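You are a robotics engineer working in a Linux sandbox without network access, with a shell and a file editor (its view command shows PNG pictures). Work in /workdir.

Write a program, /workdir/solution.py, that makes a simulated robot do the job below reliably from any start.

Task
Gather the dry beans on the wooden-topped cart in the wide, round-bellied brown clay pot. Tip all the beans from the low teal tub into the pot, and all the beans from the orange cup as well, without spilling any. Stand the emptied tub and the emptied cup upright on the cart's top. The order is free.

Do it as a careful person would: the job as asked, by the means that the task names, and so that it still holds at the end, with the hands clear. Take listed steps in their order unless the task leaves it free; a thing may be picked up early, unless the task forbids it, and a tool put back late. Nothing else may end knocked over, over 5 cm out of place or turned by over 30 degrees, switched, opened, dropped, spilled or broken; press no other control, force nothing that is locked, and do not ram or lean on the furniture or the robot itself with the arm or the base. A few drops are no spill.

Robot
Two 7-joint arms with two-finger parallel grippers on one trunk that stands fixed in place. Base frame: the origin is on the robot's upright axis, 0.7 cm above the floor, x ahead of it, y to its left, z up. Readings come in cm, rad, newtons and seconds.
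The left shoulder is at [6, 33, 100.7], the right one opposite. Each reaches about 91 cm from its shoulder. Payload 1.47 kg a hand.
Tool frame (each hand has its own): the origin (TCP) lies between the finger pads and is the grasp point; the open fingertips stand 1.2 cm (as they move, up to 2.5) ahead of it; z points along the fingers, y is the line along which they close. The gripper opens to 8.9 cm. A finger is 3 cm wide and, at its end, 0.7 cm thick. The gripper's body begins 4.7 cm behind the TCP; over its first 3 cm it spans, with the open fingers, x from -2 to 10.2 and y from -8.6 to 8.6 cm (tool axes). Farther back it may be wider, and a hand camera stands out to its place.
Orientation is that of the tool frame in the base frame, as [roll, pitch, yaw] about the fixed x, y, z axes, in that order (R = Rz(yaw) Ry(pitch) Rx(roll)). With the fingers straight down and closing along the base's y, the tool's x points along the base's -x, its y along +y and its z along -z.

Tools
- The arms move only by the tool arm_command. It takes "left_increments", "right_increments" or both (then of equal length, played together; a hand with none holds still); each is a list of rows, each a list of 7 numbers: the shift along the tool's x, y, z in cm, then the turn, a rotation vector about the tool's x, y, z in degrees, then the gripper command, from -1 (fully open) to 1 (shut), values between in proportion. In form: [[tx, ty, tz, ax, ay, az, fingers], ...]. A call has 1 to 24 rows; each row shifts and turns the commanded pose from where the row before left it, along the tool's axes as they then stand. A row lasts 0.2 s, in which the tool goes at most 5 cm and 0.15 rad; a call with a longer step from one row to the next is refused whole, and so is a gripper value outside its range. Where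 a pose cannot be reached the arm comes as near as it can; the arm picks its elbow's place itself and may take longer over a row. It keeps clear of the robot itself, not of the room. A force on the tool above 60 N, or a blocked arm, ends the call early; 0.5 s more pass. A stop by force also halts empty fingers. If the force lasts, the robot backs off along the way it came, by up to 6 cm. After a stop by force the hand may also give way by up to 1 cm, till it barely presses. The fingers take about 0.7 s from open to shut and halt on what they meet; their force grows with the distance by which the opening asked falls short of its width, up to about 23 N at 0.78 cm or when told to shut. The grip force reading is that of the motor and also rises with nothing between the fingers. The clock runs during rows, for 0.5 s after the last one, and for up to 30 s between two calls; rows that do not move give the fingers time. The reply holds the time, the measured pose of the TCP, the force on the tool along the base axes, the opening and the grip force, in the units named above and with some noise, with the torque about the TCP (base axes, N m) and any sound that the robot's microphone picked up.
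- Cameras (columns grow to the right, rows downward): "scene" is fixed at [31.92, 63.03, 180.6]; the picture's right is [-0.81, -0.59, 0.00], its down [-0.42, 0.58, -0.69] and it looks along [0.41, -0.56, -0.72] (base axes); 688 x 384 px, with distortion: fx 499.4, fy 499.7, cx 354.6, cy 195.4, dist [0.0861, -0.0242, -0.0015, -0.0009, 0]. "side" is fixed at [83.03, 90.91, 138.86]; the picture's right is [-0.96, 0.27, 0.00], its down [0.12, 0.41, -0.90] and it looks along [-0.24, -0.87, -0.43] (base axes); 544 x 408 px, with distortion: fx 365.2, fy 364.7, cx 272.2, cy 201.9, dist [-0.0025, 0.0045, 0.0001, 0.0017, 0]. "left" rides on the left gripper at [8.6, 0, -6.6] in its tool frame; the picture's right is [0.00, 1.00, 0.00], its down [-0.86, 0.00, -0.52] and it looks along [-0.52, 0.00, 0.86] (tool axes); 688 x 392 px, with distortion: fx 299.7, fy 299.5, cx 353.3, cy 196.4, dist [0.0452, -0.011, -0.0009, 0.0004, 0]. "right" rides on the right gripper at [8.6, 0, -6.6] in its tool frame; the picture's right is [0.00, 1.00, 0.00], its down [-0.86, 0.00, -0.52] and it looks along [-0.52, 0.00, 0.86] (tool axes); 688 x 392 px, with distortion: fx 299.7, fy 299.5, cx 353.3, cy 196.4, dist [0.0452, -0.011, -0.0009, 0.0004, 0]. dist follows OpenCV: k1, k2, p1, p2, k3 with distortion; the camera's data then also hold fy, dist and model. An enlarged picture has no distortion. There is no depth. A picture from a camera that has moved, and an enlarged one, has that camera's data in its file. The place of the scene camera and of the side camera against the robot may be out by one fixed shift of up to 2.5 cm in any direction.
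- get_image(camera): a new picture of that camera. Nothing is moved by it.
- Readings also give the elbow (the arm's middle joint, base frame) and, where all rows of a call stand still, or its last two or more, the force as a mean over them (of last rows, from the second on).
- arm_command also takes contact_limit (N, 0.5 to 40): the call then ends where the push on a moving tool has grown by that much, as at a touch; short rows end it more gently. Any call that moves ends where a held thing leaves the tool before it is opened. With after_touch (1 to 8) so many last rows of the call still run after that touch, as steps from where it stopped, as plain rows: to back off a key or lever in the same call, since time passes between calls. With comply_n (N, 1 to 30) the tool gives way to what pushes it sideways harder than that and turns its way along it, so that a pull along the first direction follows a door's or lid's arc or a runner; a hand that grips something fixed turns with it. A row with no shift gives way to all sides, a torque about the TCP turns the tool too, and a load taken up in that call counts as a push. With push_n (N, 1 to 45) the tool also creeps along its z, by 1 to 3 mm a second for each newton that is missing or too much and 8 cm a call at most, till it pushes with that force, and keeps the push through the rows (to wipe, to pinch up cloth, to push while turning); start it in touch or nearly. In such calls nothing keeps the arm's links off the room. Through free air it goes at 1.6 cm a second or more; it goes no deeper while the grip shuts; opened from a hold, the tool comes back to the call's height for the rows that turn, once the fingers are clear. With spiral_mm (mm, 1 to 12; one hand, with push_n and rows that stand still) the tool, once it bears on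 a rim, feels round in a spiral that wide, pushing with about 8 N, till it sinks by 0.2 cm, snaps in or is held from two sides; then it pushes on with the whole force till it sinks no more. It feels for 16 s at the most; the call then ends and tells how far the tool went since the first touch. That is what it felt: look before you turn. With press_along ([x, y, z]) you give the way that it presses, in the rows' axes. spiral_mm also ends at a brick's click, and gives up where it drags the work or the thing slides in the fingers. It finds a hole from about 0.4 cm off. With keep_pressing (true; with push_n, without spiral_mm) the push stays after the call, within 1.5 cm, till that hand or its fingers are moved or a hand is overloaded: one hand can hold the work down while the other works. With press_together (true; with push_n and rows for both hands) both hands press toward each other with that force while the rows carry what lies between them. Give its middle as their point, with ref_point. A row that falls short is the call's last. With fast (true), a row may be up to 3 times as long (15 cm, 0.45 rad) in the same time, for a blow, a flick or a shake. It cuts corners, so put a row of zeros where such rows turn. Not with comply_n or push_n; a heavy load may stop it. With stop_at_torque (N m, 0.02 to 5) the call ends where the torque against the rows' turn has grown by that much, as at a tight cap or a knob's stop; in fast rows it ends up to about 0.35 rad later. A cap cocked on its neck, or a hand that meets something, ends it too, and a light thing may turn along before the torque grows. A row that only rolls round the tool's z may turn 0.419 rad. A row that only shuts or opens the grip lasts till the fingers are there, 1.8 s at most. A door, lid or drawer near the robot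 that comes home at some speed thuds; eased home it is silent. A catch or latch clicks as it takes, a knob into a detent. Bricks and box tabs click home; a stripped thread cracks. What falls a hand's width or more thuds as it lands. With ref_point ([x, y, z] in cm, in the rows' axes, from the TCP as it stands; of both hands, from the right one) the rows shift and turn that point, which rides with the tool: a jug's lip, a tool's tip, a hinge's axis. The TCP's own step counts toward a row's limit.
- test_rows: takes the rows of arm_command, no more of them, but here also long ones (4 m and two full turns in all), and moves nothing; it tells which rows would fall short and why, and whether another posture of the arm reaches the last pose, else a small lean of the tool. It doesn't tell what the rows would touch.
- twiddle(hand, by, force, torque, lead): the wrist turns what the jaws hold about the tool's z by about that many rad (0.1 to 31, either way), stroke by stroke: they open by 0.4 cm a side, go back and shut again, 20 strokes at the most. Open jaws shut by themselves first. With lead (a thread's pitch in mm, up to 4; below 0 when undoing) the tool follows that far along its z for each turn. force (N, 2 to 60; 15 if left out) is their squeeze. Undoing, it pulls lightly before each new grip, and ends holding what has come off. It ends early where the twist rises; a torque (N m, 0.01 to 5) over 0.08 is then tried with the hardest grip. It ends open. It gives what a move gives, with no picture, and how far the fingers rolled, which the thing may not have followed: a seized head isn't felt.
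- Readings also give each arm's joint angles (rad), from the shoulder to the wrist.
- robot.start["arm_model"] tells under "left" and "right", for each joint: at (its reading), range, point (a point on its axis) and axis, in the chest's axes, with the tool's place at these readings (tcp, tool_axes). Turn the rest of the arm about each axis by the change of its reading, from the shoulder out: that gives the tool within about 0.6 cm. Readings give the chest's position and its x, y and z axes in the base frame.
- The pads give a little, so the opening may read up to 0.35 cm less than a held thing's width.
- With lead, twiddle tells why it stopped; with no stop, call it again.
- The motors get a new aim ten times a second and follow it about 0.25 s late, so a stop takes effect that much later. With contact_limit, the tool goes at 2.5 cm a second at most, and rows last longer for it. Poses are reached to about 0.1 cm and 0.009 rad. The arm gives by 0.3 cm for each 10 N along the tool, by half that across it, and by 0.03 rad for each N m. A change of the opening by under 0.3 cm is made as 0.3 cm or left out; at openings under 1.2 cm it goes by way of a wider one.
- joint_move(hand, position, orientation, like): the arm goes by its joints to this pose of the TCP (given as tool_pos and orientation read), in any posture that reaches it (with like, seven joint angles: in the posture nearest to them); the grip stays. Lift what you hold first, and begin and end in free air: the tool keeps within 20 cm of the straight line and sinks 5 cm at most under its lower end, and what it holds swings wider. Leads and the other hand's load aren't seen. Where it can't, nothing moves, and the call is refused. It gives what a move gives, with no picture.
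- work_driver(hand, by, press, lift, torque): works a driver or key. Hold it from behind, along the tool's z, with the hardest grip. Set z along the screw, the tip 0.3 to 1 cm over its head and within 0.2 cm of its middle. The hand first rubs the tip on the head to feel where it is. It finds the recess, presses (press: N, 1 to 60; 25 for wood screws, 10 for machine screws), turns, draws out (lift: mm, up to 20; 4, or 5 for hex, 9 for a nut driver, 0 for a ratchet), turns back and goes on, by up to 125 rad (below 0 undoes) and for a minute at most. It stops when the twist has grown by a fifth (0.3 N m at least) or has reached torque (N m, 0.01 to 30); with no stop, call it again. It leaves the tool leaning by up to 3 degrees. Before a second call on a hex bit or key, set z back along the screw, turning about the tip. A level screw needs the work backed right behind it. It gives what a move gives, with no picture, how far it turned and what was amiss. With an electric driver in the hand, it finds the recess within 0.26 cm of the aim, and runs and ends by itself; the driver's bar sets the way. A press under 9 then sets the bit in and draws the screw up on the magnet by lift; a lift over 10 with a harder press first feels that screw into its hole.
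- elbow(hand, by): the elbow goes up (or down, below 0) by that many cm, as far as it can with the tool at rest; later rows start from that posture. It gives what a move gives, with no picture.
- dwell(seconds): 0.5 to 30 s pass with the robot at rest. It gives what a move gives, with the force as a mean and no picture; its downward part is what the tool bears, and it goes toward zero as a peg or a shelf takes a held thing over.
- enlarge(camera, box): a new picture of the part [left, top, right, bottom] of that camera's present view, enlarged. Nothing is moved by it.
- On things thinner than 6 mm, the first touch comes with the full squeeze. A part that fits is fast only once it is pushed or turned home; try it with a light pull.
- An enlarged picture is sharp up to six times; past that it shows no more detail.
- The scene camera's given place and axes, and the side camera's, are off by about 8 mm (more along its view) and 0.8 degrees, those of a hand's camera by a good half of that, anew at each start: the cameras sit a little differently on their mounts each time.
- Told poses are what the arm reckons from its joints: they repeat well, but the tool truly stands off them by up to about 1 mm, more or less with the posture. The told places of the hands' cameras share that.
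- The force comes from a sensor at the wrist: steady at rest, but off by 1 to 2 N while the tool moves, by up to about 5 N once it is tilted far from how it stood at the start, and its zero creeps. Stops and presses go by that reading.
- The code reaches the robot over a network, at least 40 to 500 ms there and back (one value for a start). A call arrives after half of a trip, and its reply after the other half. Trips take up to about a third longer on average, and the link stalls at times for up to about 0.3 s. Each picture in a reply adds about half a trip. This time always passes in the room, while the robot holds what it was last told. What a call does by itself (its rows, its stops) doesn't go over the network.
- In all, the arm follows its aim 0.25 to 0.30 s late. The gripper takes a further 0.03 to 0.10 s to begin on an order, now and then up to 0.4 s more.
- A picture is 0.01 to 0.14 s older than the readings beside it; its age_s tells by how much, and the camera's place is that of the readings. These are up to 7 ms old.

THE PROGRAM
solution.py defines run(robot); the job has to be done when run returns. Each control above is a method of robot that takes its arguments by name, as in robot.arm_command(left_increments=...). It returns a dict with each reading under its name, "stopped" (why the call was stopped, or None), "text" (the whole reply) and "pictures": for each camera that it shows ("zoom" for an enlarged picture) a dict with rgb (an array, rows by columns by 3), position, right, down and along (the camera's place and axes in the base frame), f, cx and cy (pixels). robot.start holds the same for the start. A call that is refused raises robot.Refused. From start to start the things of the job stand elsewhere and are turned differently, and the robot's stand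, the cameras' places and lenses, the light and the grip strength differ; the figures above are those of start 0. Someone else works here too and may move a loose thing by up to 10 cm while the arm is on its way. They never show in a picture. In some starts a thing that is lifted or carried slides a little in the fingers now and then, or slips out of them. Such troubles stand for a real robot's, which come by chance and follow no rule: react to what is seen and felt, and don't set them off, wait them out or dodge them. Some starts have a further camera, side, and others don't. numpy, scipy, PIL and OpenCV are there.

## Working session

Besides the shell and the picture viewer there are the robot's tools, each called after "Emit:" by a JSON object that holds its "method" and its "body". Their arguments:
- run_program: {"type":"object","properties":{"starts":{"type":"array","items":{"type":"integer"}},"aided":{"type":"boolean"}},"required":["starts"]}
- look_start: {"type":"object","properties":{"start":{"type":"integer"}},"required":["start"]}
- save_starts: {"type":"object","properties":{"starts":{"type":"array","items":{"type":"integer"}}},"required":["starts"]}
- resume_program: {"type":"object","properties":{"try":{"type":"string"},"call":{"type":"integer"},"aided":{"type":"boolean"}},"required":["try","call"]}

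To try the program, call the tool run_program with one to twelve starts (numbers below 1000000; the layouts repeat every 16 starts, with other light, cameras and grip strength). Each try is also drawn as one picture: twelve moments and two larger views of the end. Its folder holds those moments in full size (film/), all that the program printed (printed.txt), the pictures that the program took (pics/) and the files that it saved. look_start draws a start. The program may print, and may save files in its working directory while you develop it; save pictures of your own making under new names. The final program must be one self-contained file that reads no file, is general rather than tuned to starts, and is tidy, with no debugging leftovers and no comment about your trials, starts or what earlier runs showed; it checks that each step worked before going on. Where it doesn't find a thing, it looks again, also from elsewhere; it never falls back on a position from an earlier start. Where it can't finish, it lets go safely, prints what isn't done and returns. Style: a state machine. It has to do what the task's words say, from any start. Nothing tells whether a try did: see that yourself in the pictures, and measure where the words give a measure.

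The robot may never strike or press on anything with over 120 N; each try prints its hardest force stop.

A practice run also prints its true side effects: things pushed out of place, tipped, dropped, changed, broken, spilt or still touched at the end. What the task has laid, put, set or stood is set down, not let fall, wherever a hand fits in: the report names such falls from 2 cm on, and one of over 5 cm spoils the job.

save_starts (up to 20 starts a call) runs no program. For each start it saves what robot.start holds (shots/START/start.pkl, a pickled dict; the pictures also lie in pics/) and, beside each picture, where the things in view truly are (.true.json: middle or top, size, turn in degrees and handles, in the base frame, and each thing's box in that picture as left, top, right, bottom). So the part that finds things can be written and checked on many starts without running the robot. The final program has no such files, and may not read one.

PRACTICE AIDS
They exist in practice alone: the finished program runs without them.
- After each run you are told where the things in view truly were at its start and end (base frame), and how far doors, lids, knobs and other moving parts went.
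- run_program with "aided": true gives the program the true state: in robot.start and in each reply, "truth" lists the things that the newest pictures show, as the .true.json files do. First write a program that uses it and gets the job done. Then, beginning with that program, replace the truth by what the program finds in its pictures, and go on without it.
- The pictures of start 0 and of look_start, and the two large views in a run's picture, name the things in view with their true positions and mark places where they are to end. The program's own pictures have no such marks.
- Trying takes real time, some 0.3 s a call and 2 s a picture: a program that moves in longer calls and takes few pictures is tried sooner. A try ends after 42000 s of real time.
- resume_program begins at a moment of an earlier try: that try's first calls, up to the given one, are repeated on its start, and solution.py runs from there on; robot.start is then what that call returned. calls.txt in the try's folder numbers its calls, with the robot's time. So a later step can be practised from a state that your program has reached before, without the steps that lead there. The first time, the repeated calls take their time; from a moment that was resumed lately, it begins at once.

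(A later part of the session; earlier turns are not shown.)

View /workdir/pics/ends_036_0.png

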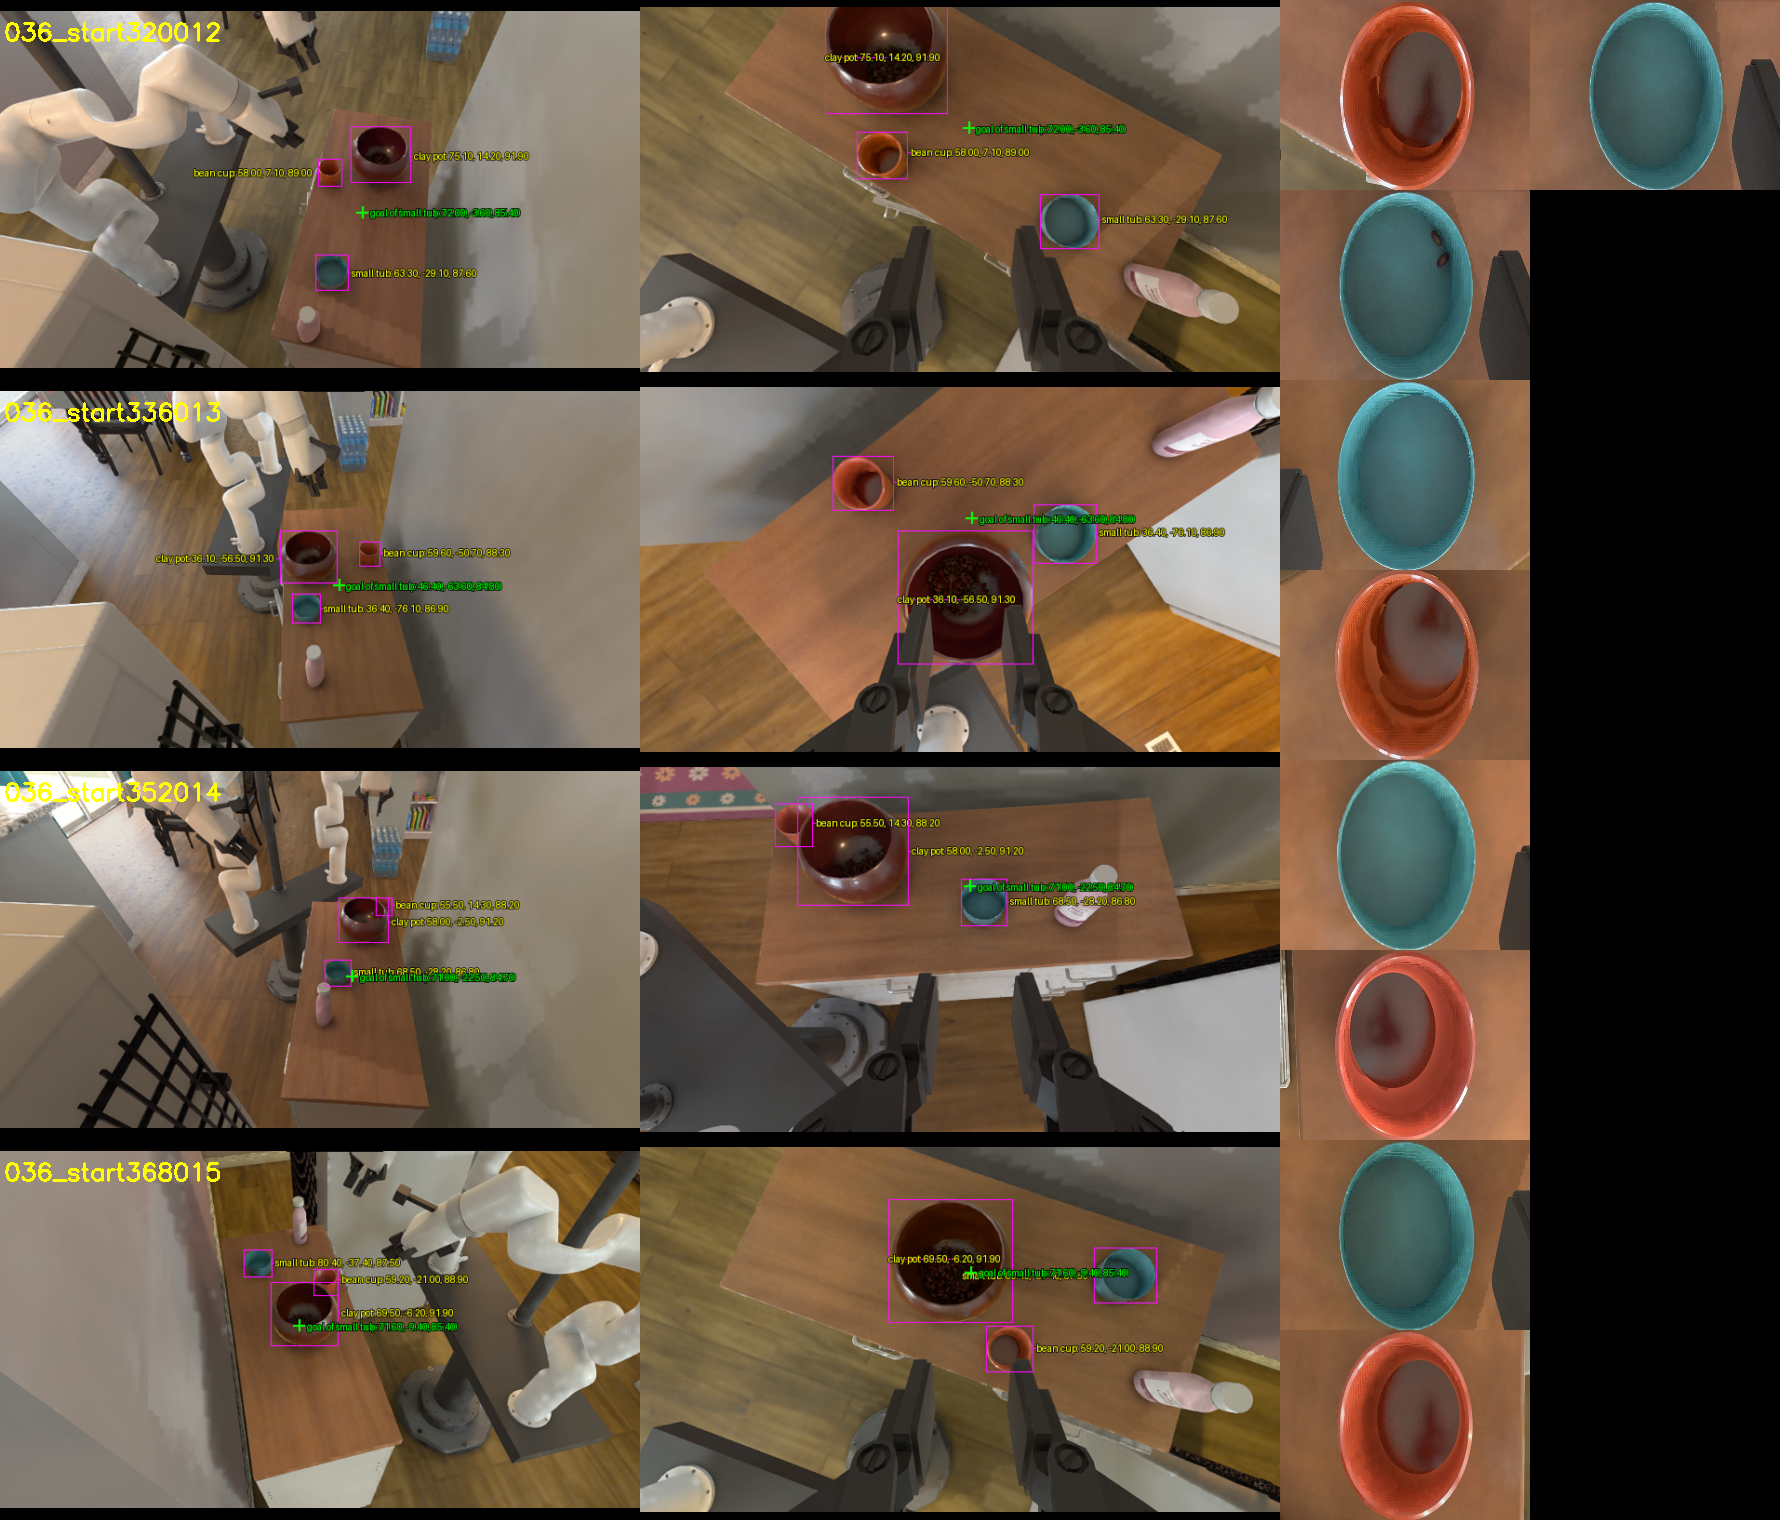

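View /workdir/pics/ends_036_1.png

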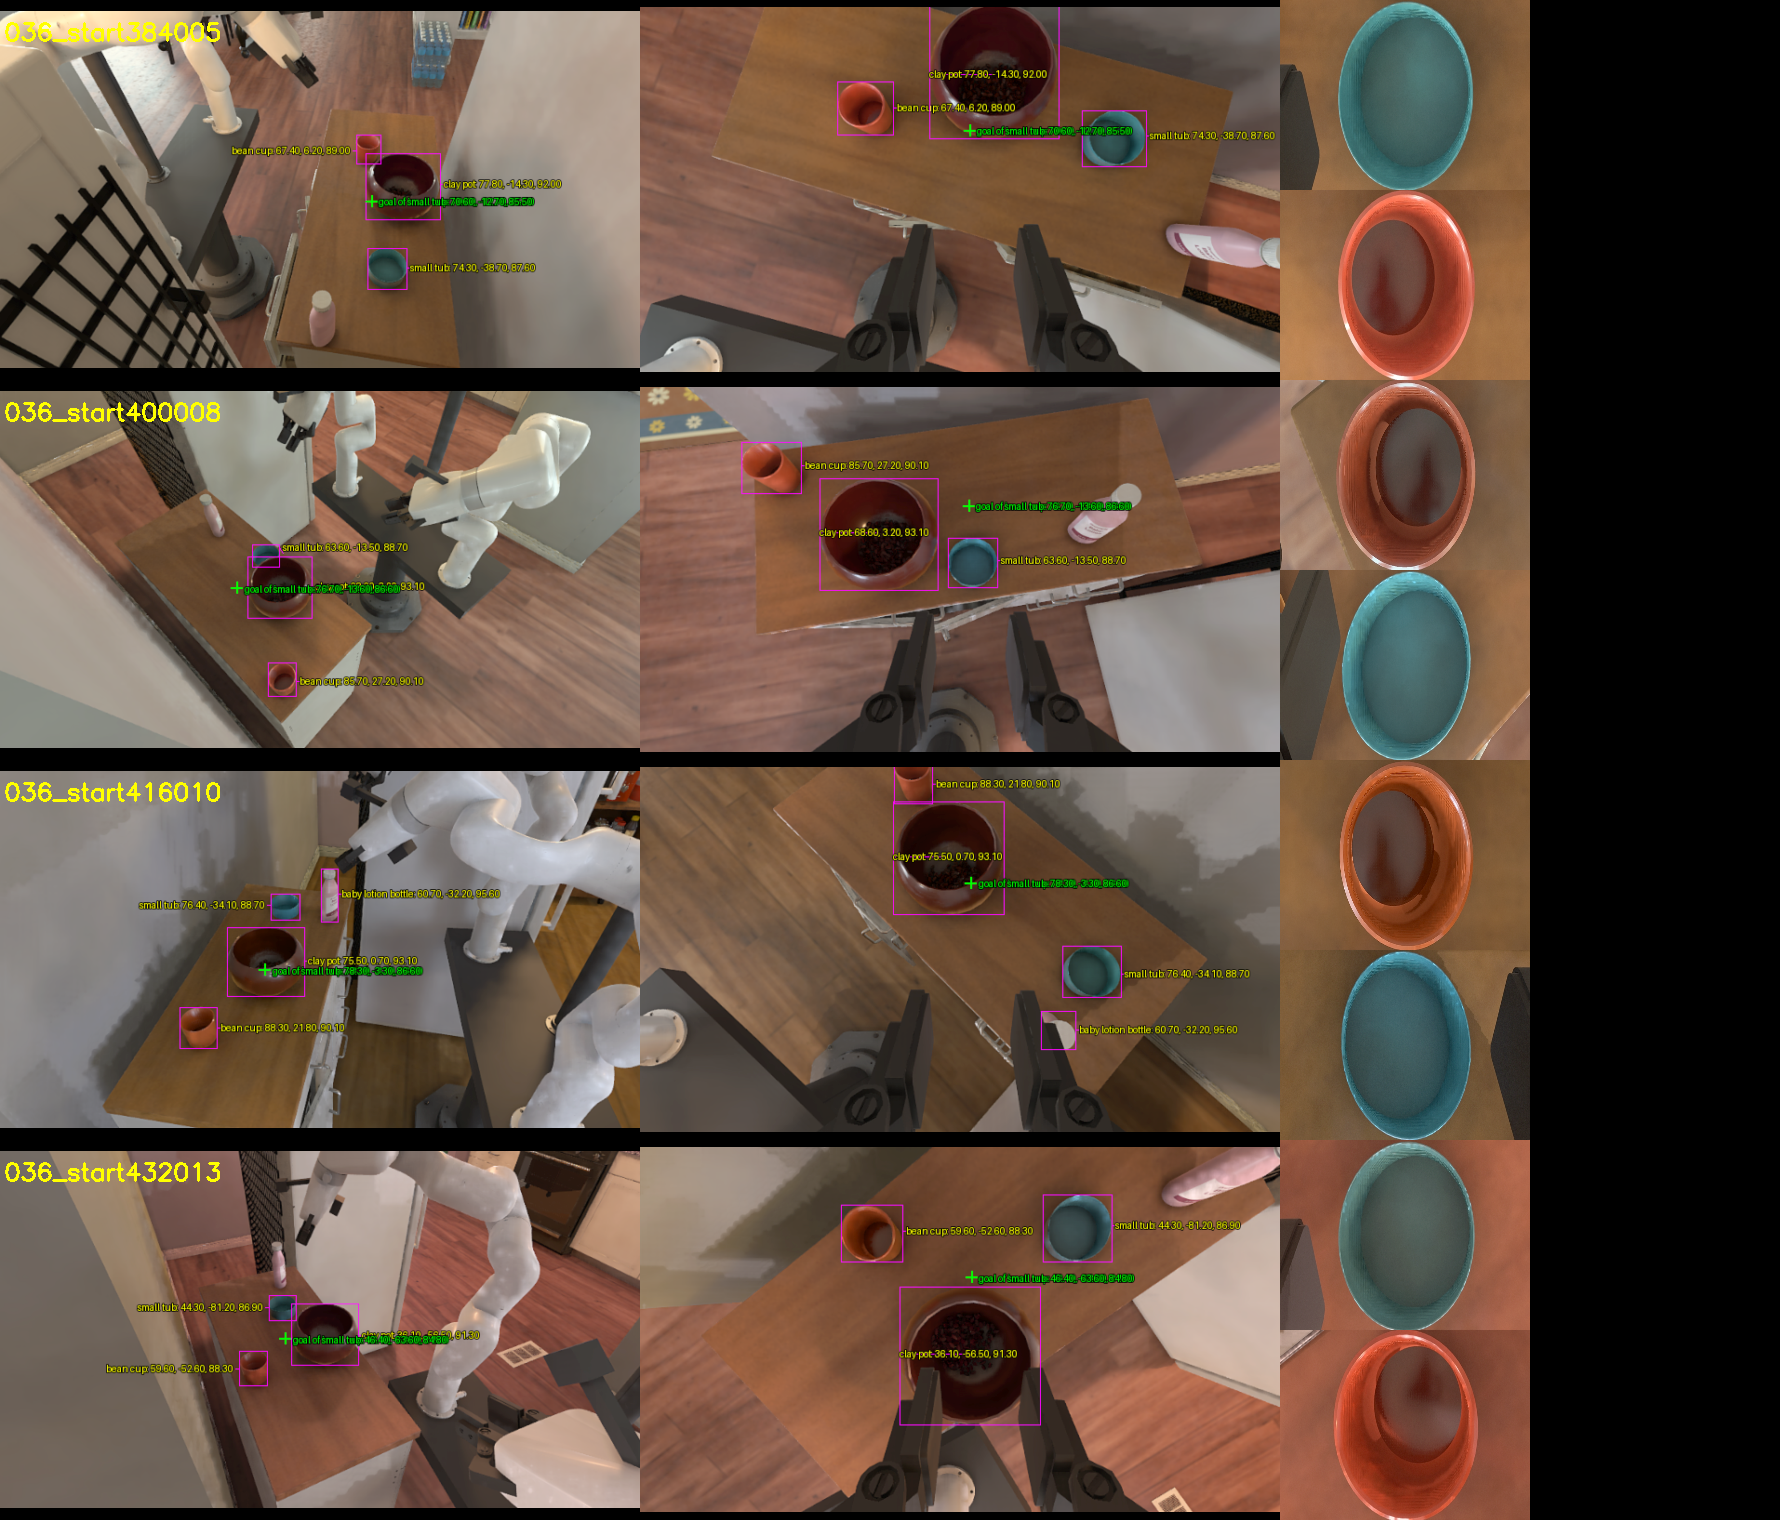

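View /workdir/pics/ends_036_2.png

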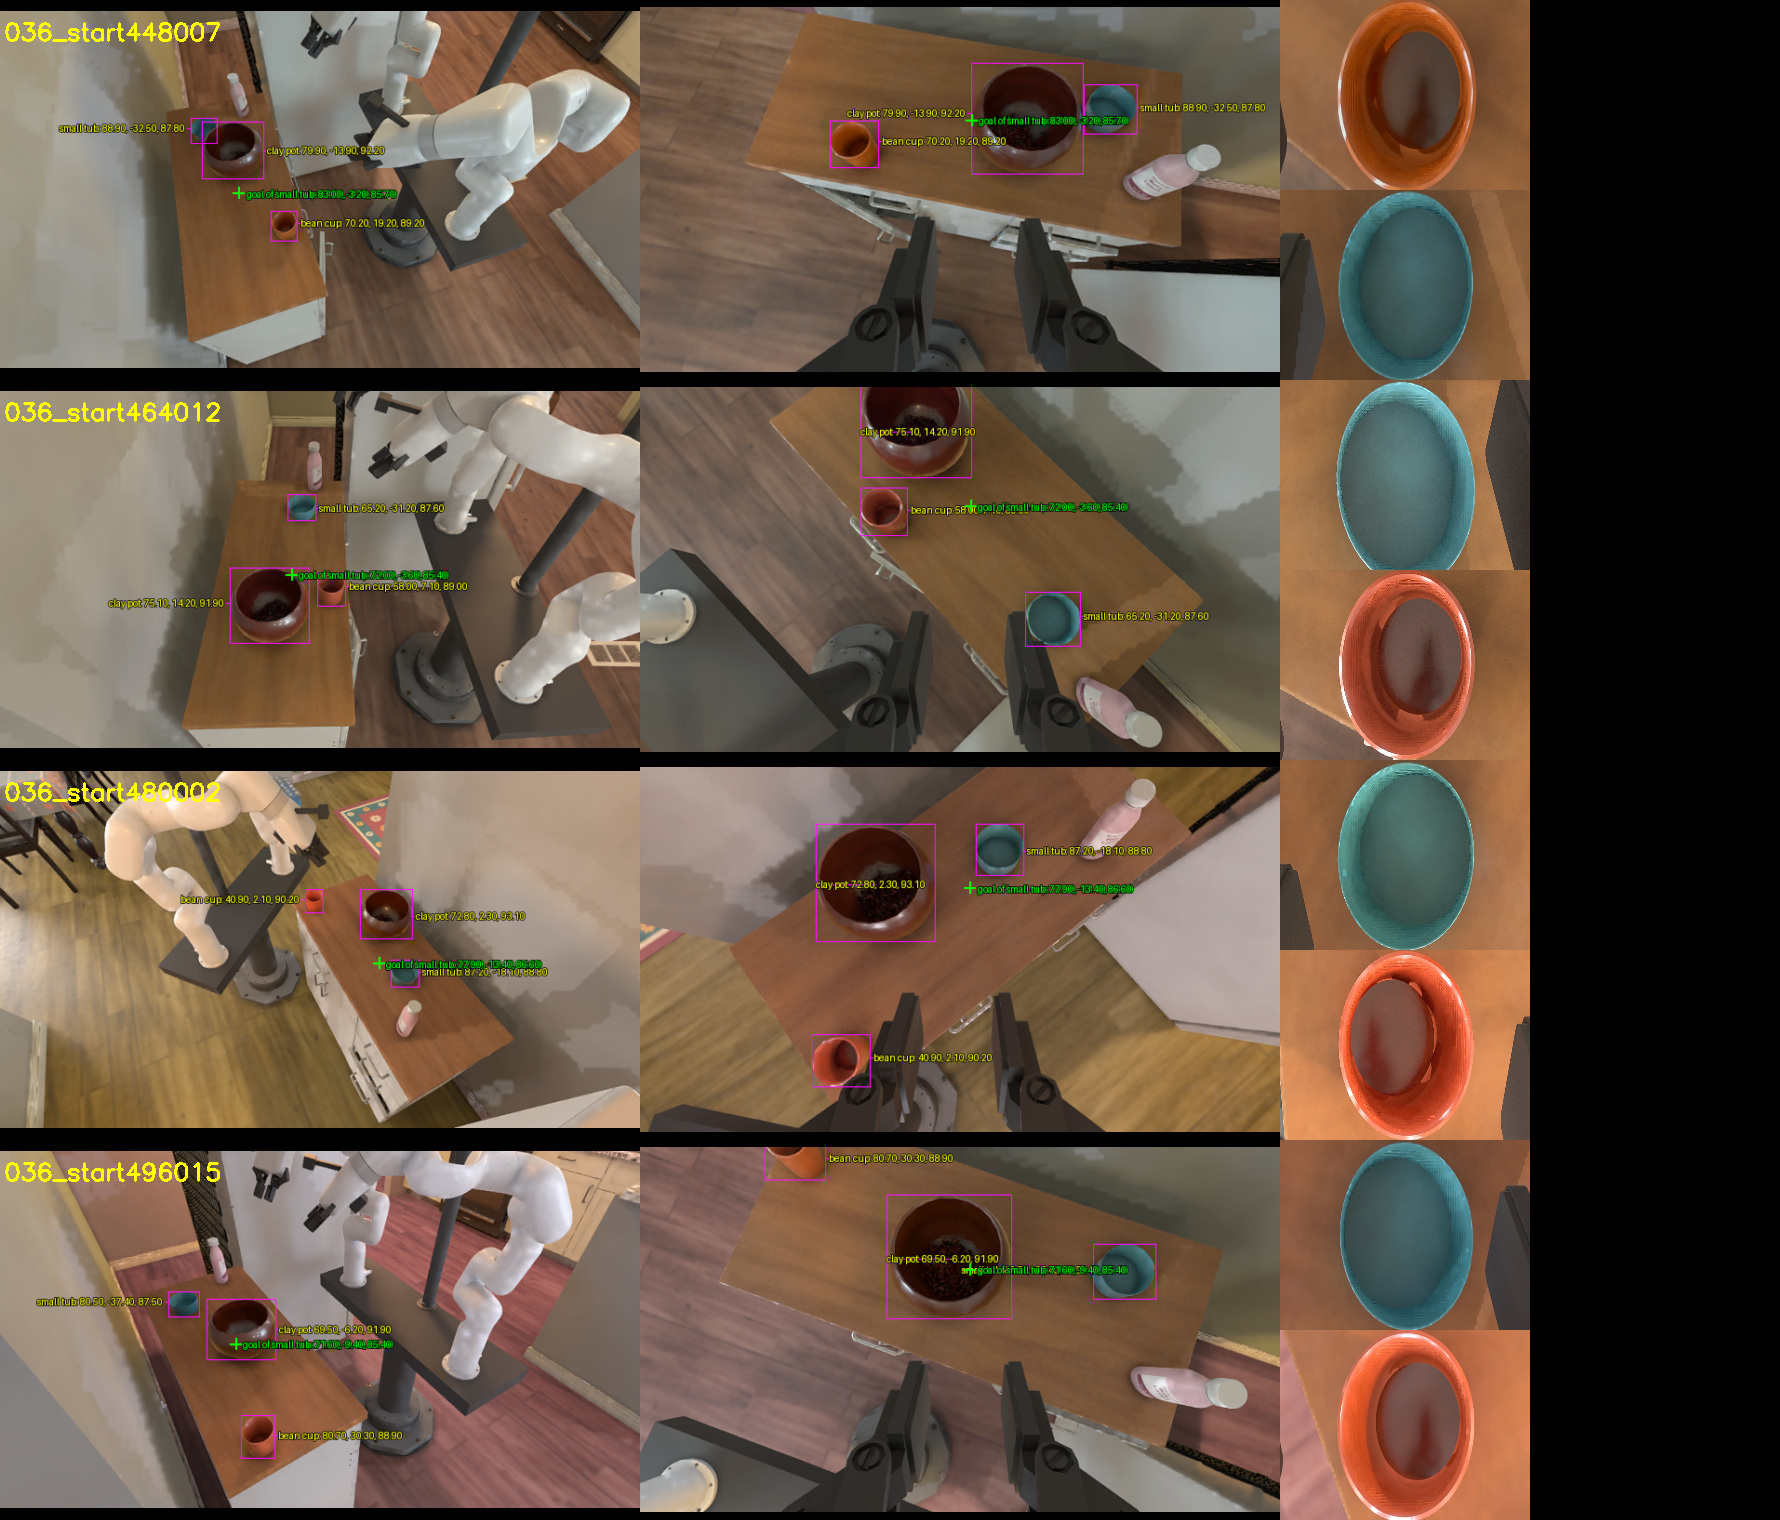

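View /workdir/runs/036_start320012/film.png

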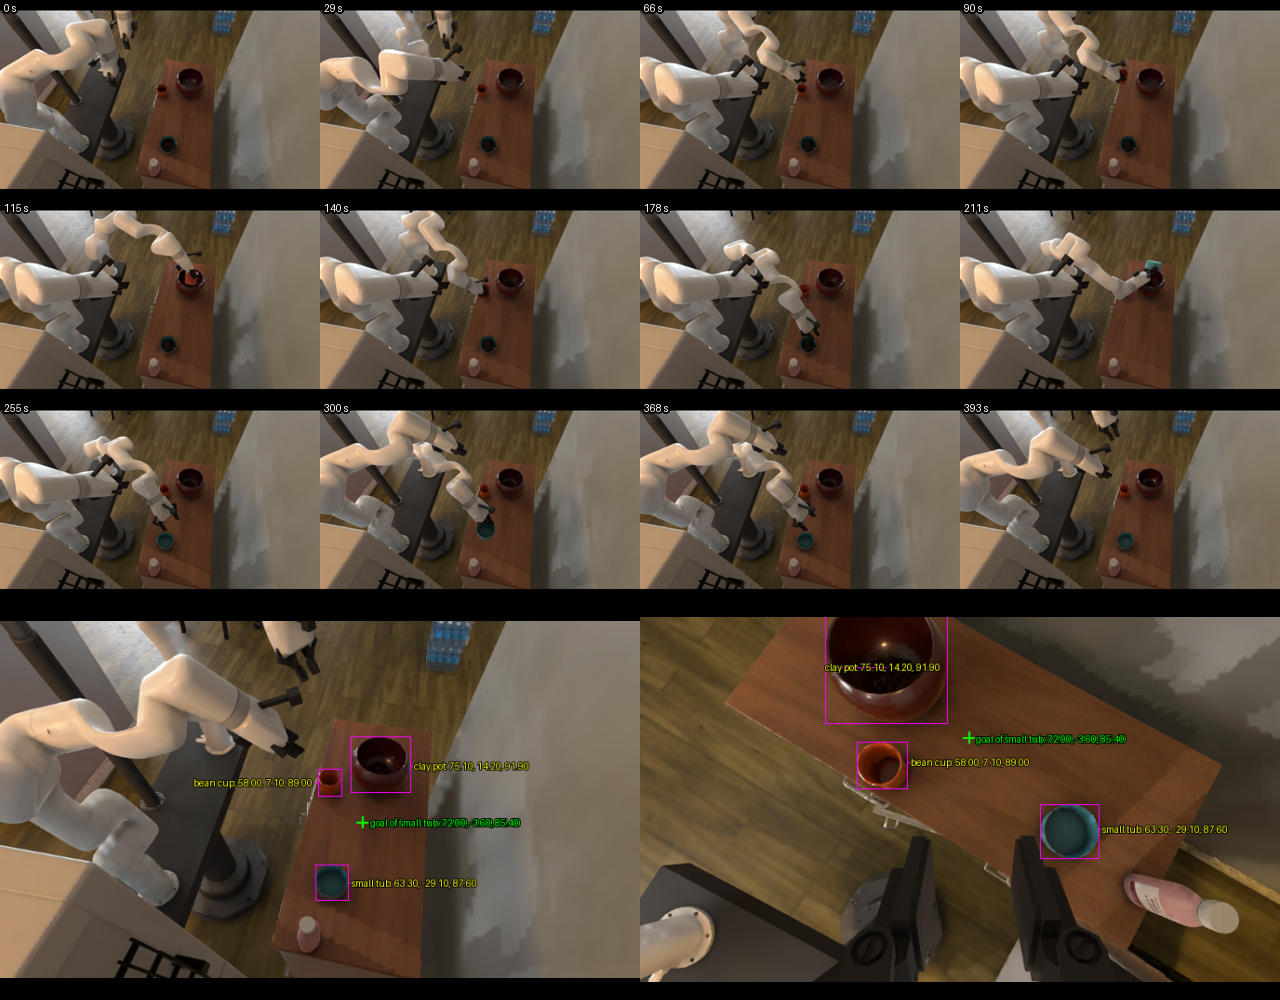

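```bash
cd /workdir; cmp solution.py runs/036_start496015/solution.py && cmp solution.py runs/035_start1600/solution.py && echo final-is-tested; python3 - <<'E'
import glob,cv2,numpy as np,os
cols=[]
for r,k in (('035_start17770',0),('036_start336013',0),('036_start352014',1),('036_start368015',1),('036_start400008',1)):
    ps={int(os.path.basename(p)[:3]):p for p in glob.glob(f'/workdir/runs/{r}/pics/*.png')}
    single=[n for n in sorted(ps) if n-1 not in ps and n+1 not in ps]
    a,rel=single[4*k+1],single[4*k+2]; cam=ps[a].split('_')[-1]
    b=max(n for n in ps if n<rel and ps[n].endswith(cam))
    ims=[np.ascontiguousarray((255*(cv2.imread(ps[n])[130:,140:570]/255.)**.7).astype(np.uint8)) for n in (a,b)]
    cv2.putText(ims[0],r[9:]+' pinched',(4,20),0,.7,(0,255,255),2); cv2.putText(ims[1],'before set-down',(4,20),0,.7,(0,255,255),2)
    e=cv2.Canny(cv2.GaussianBlur(cv2.imread(ps[a])[130:,140:570],(0,0),1.5),25,60); ims[1][e>0]=255
    cols.append(np.vstack(ims))
cv2.imwrite('/workdir/pics/slides.png',cv2.resize(np.hstack(cols),None,fx=.85,fy=.85,interpolation=cv2.INTER_AREA))
E
```

```text
final-is-tested
```

View /workdir/pics/slides.png

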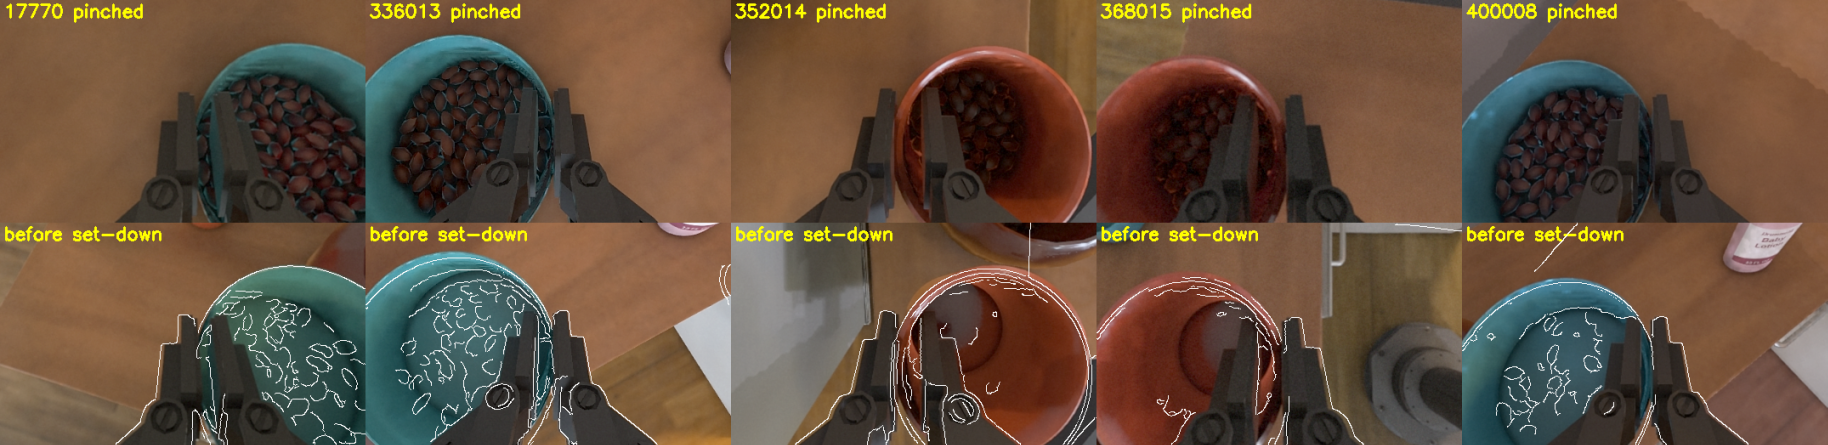

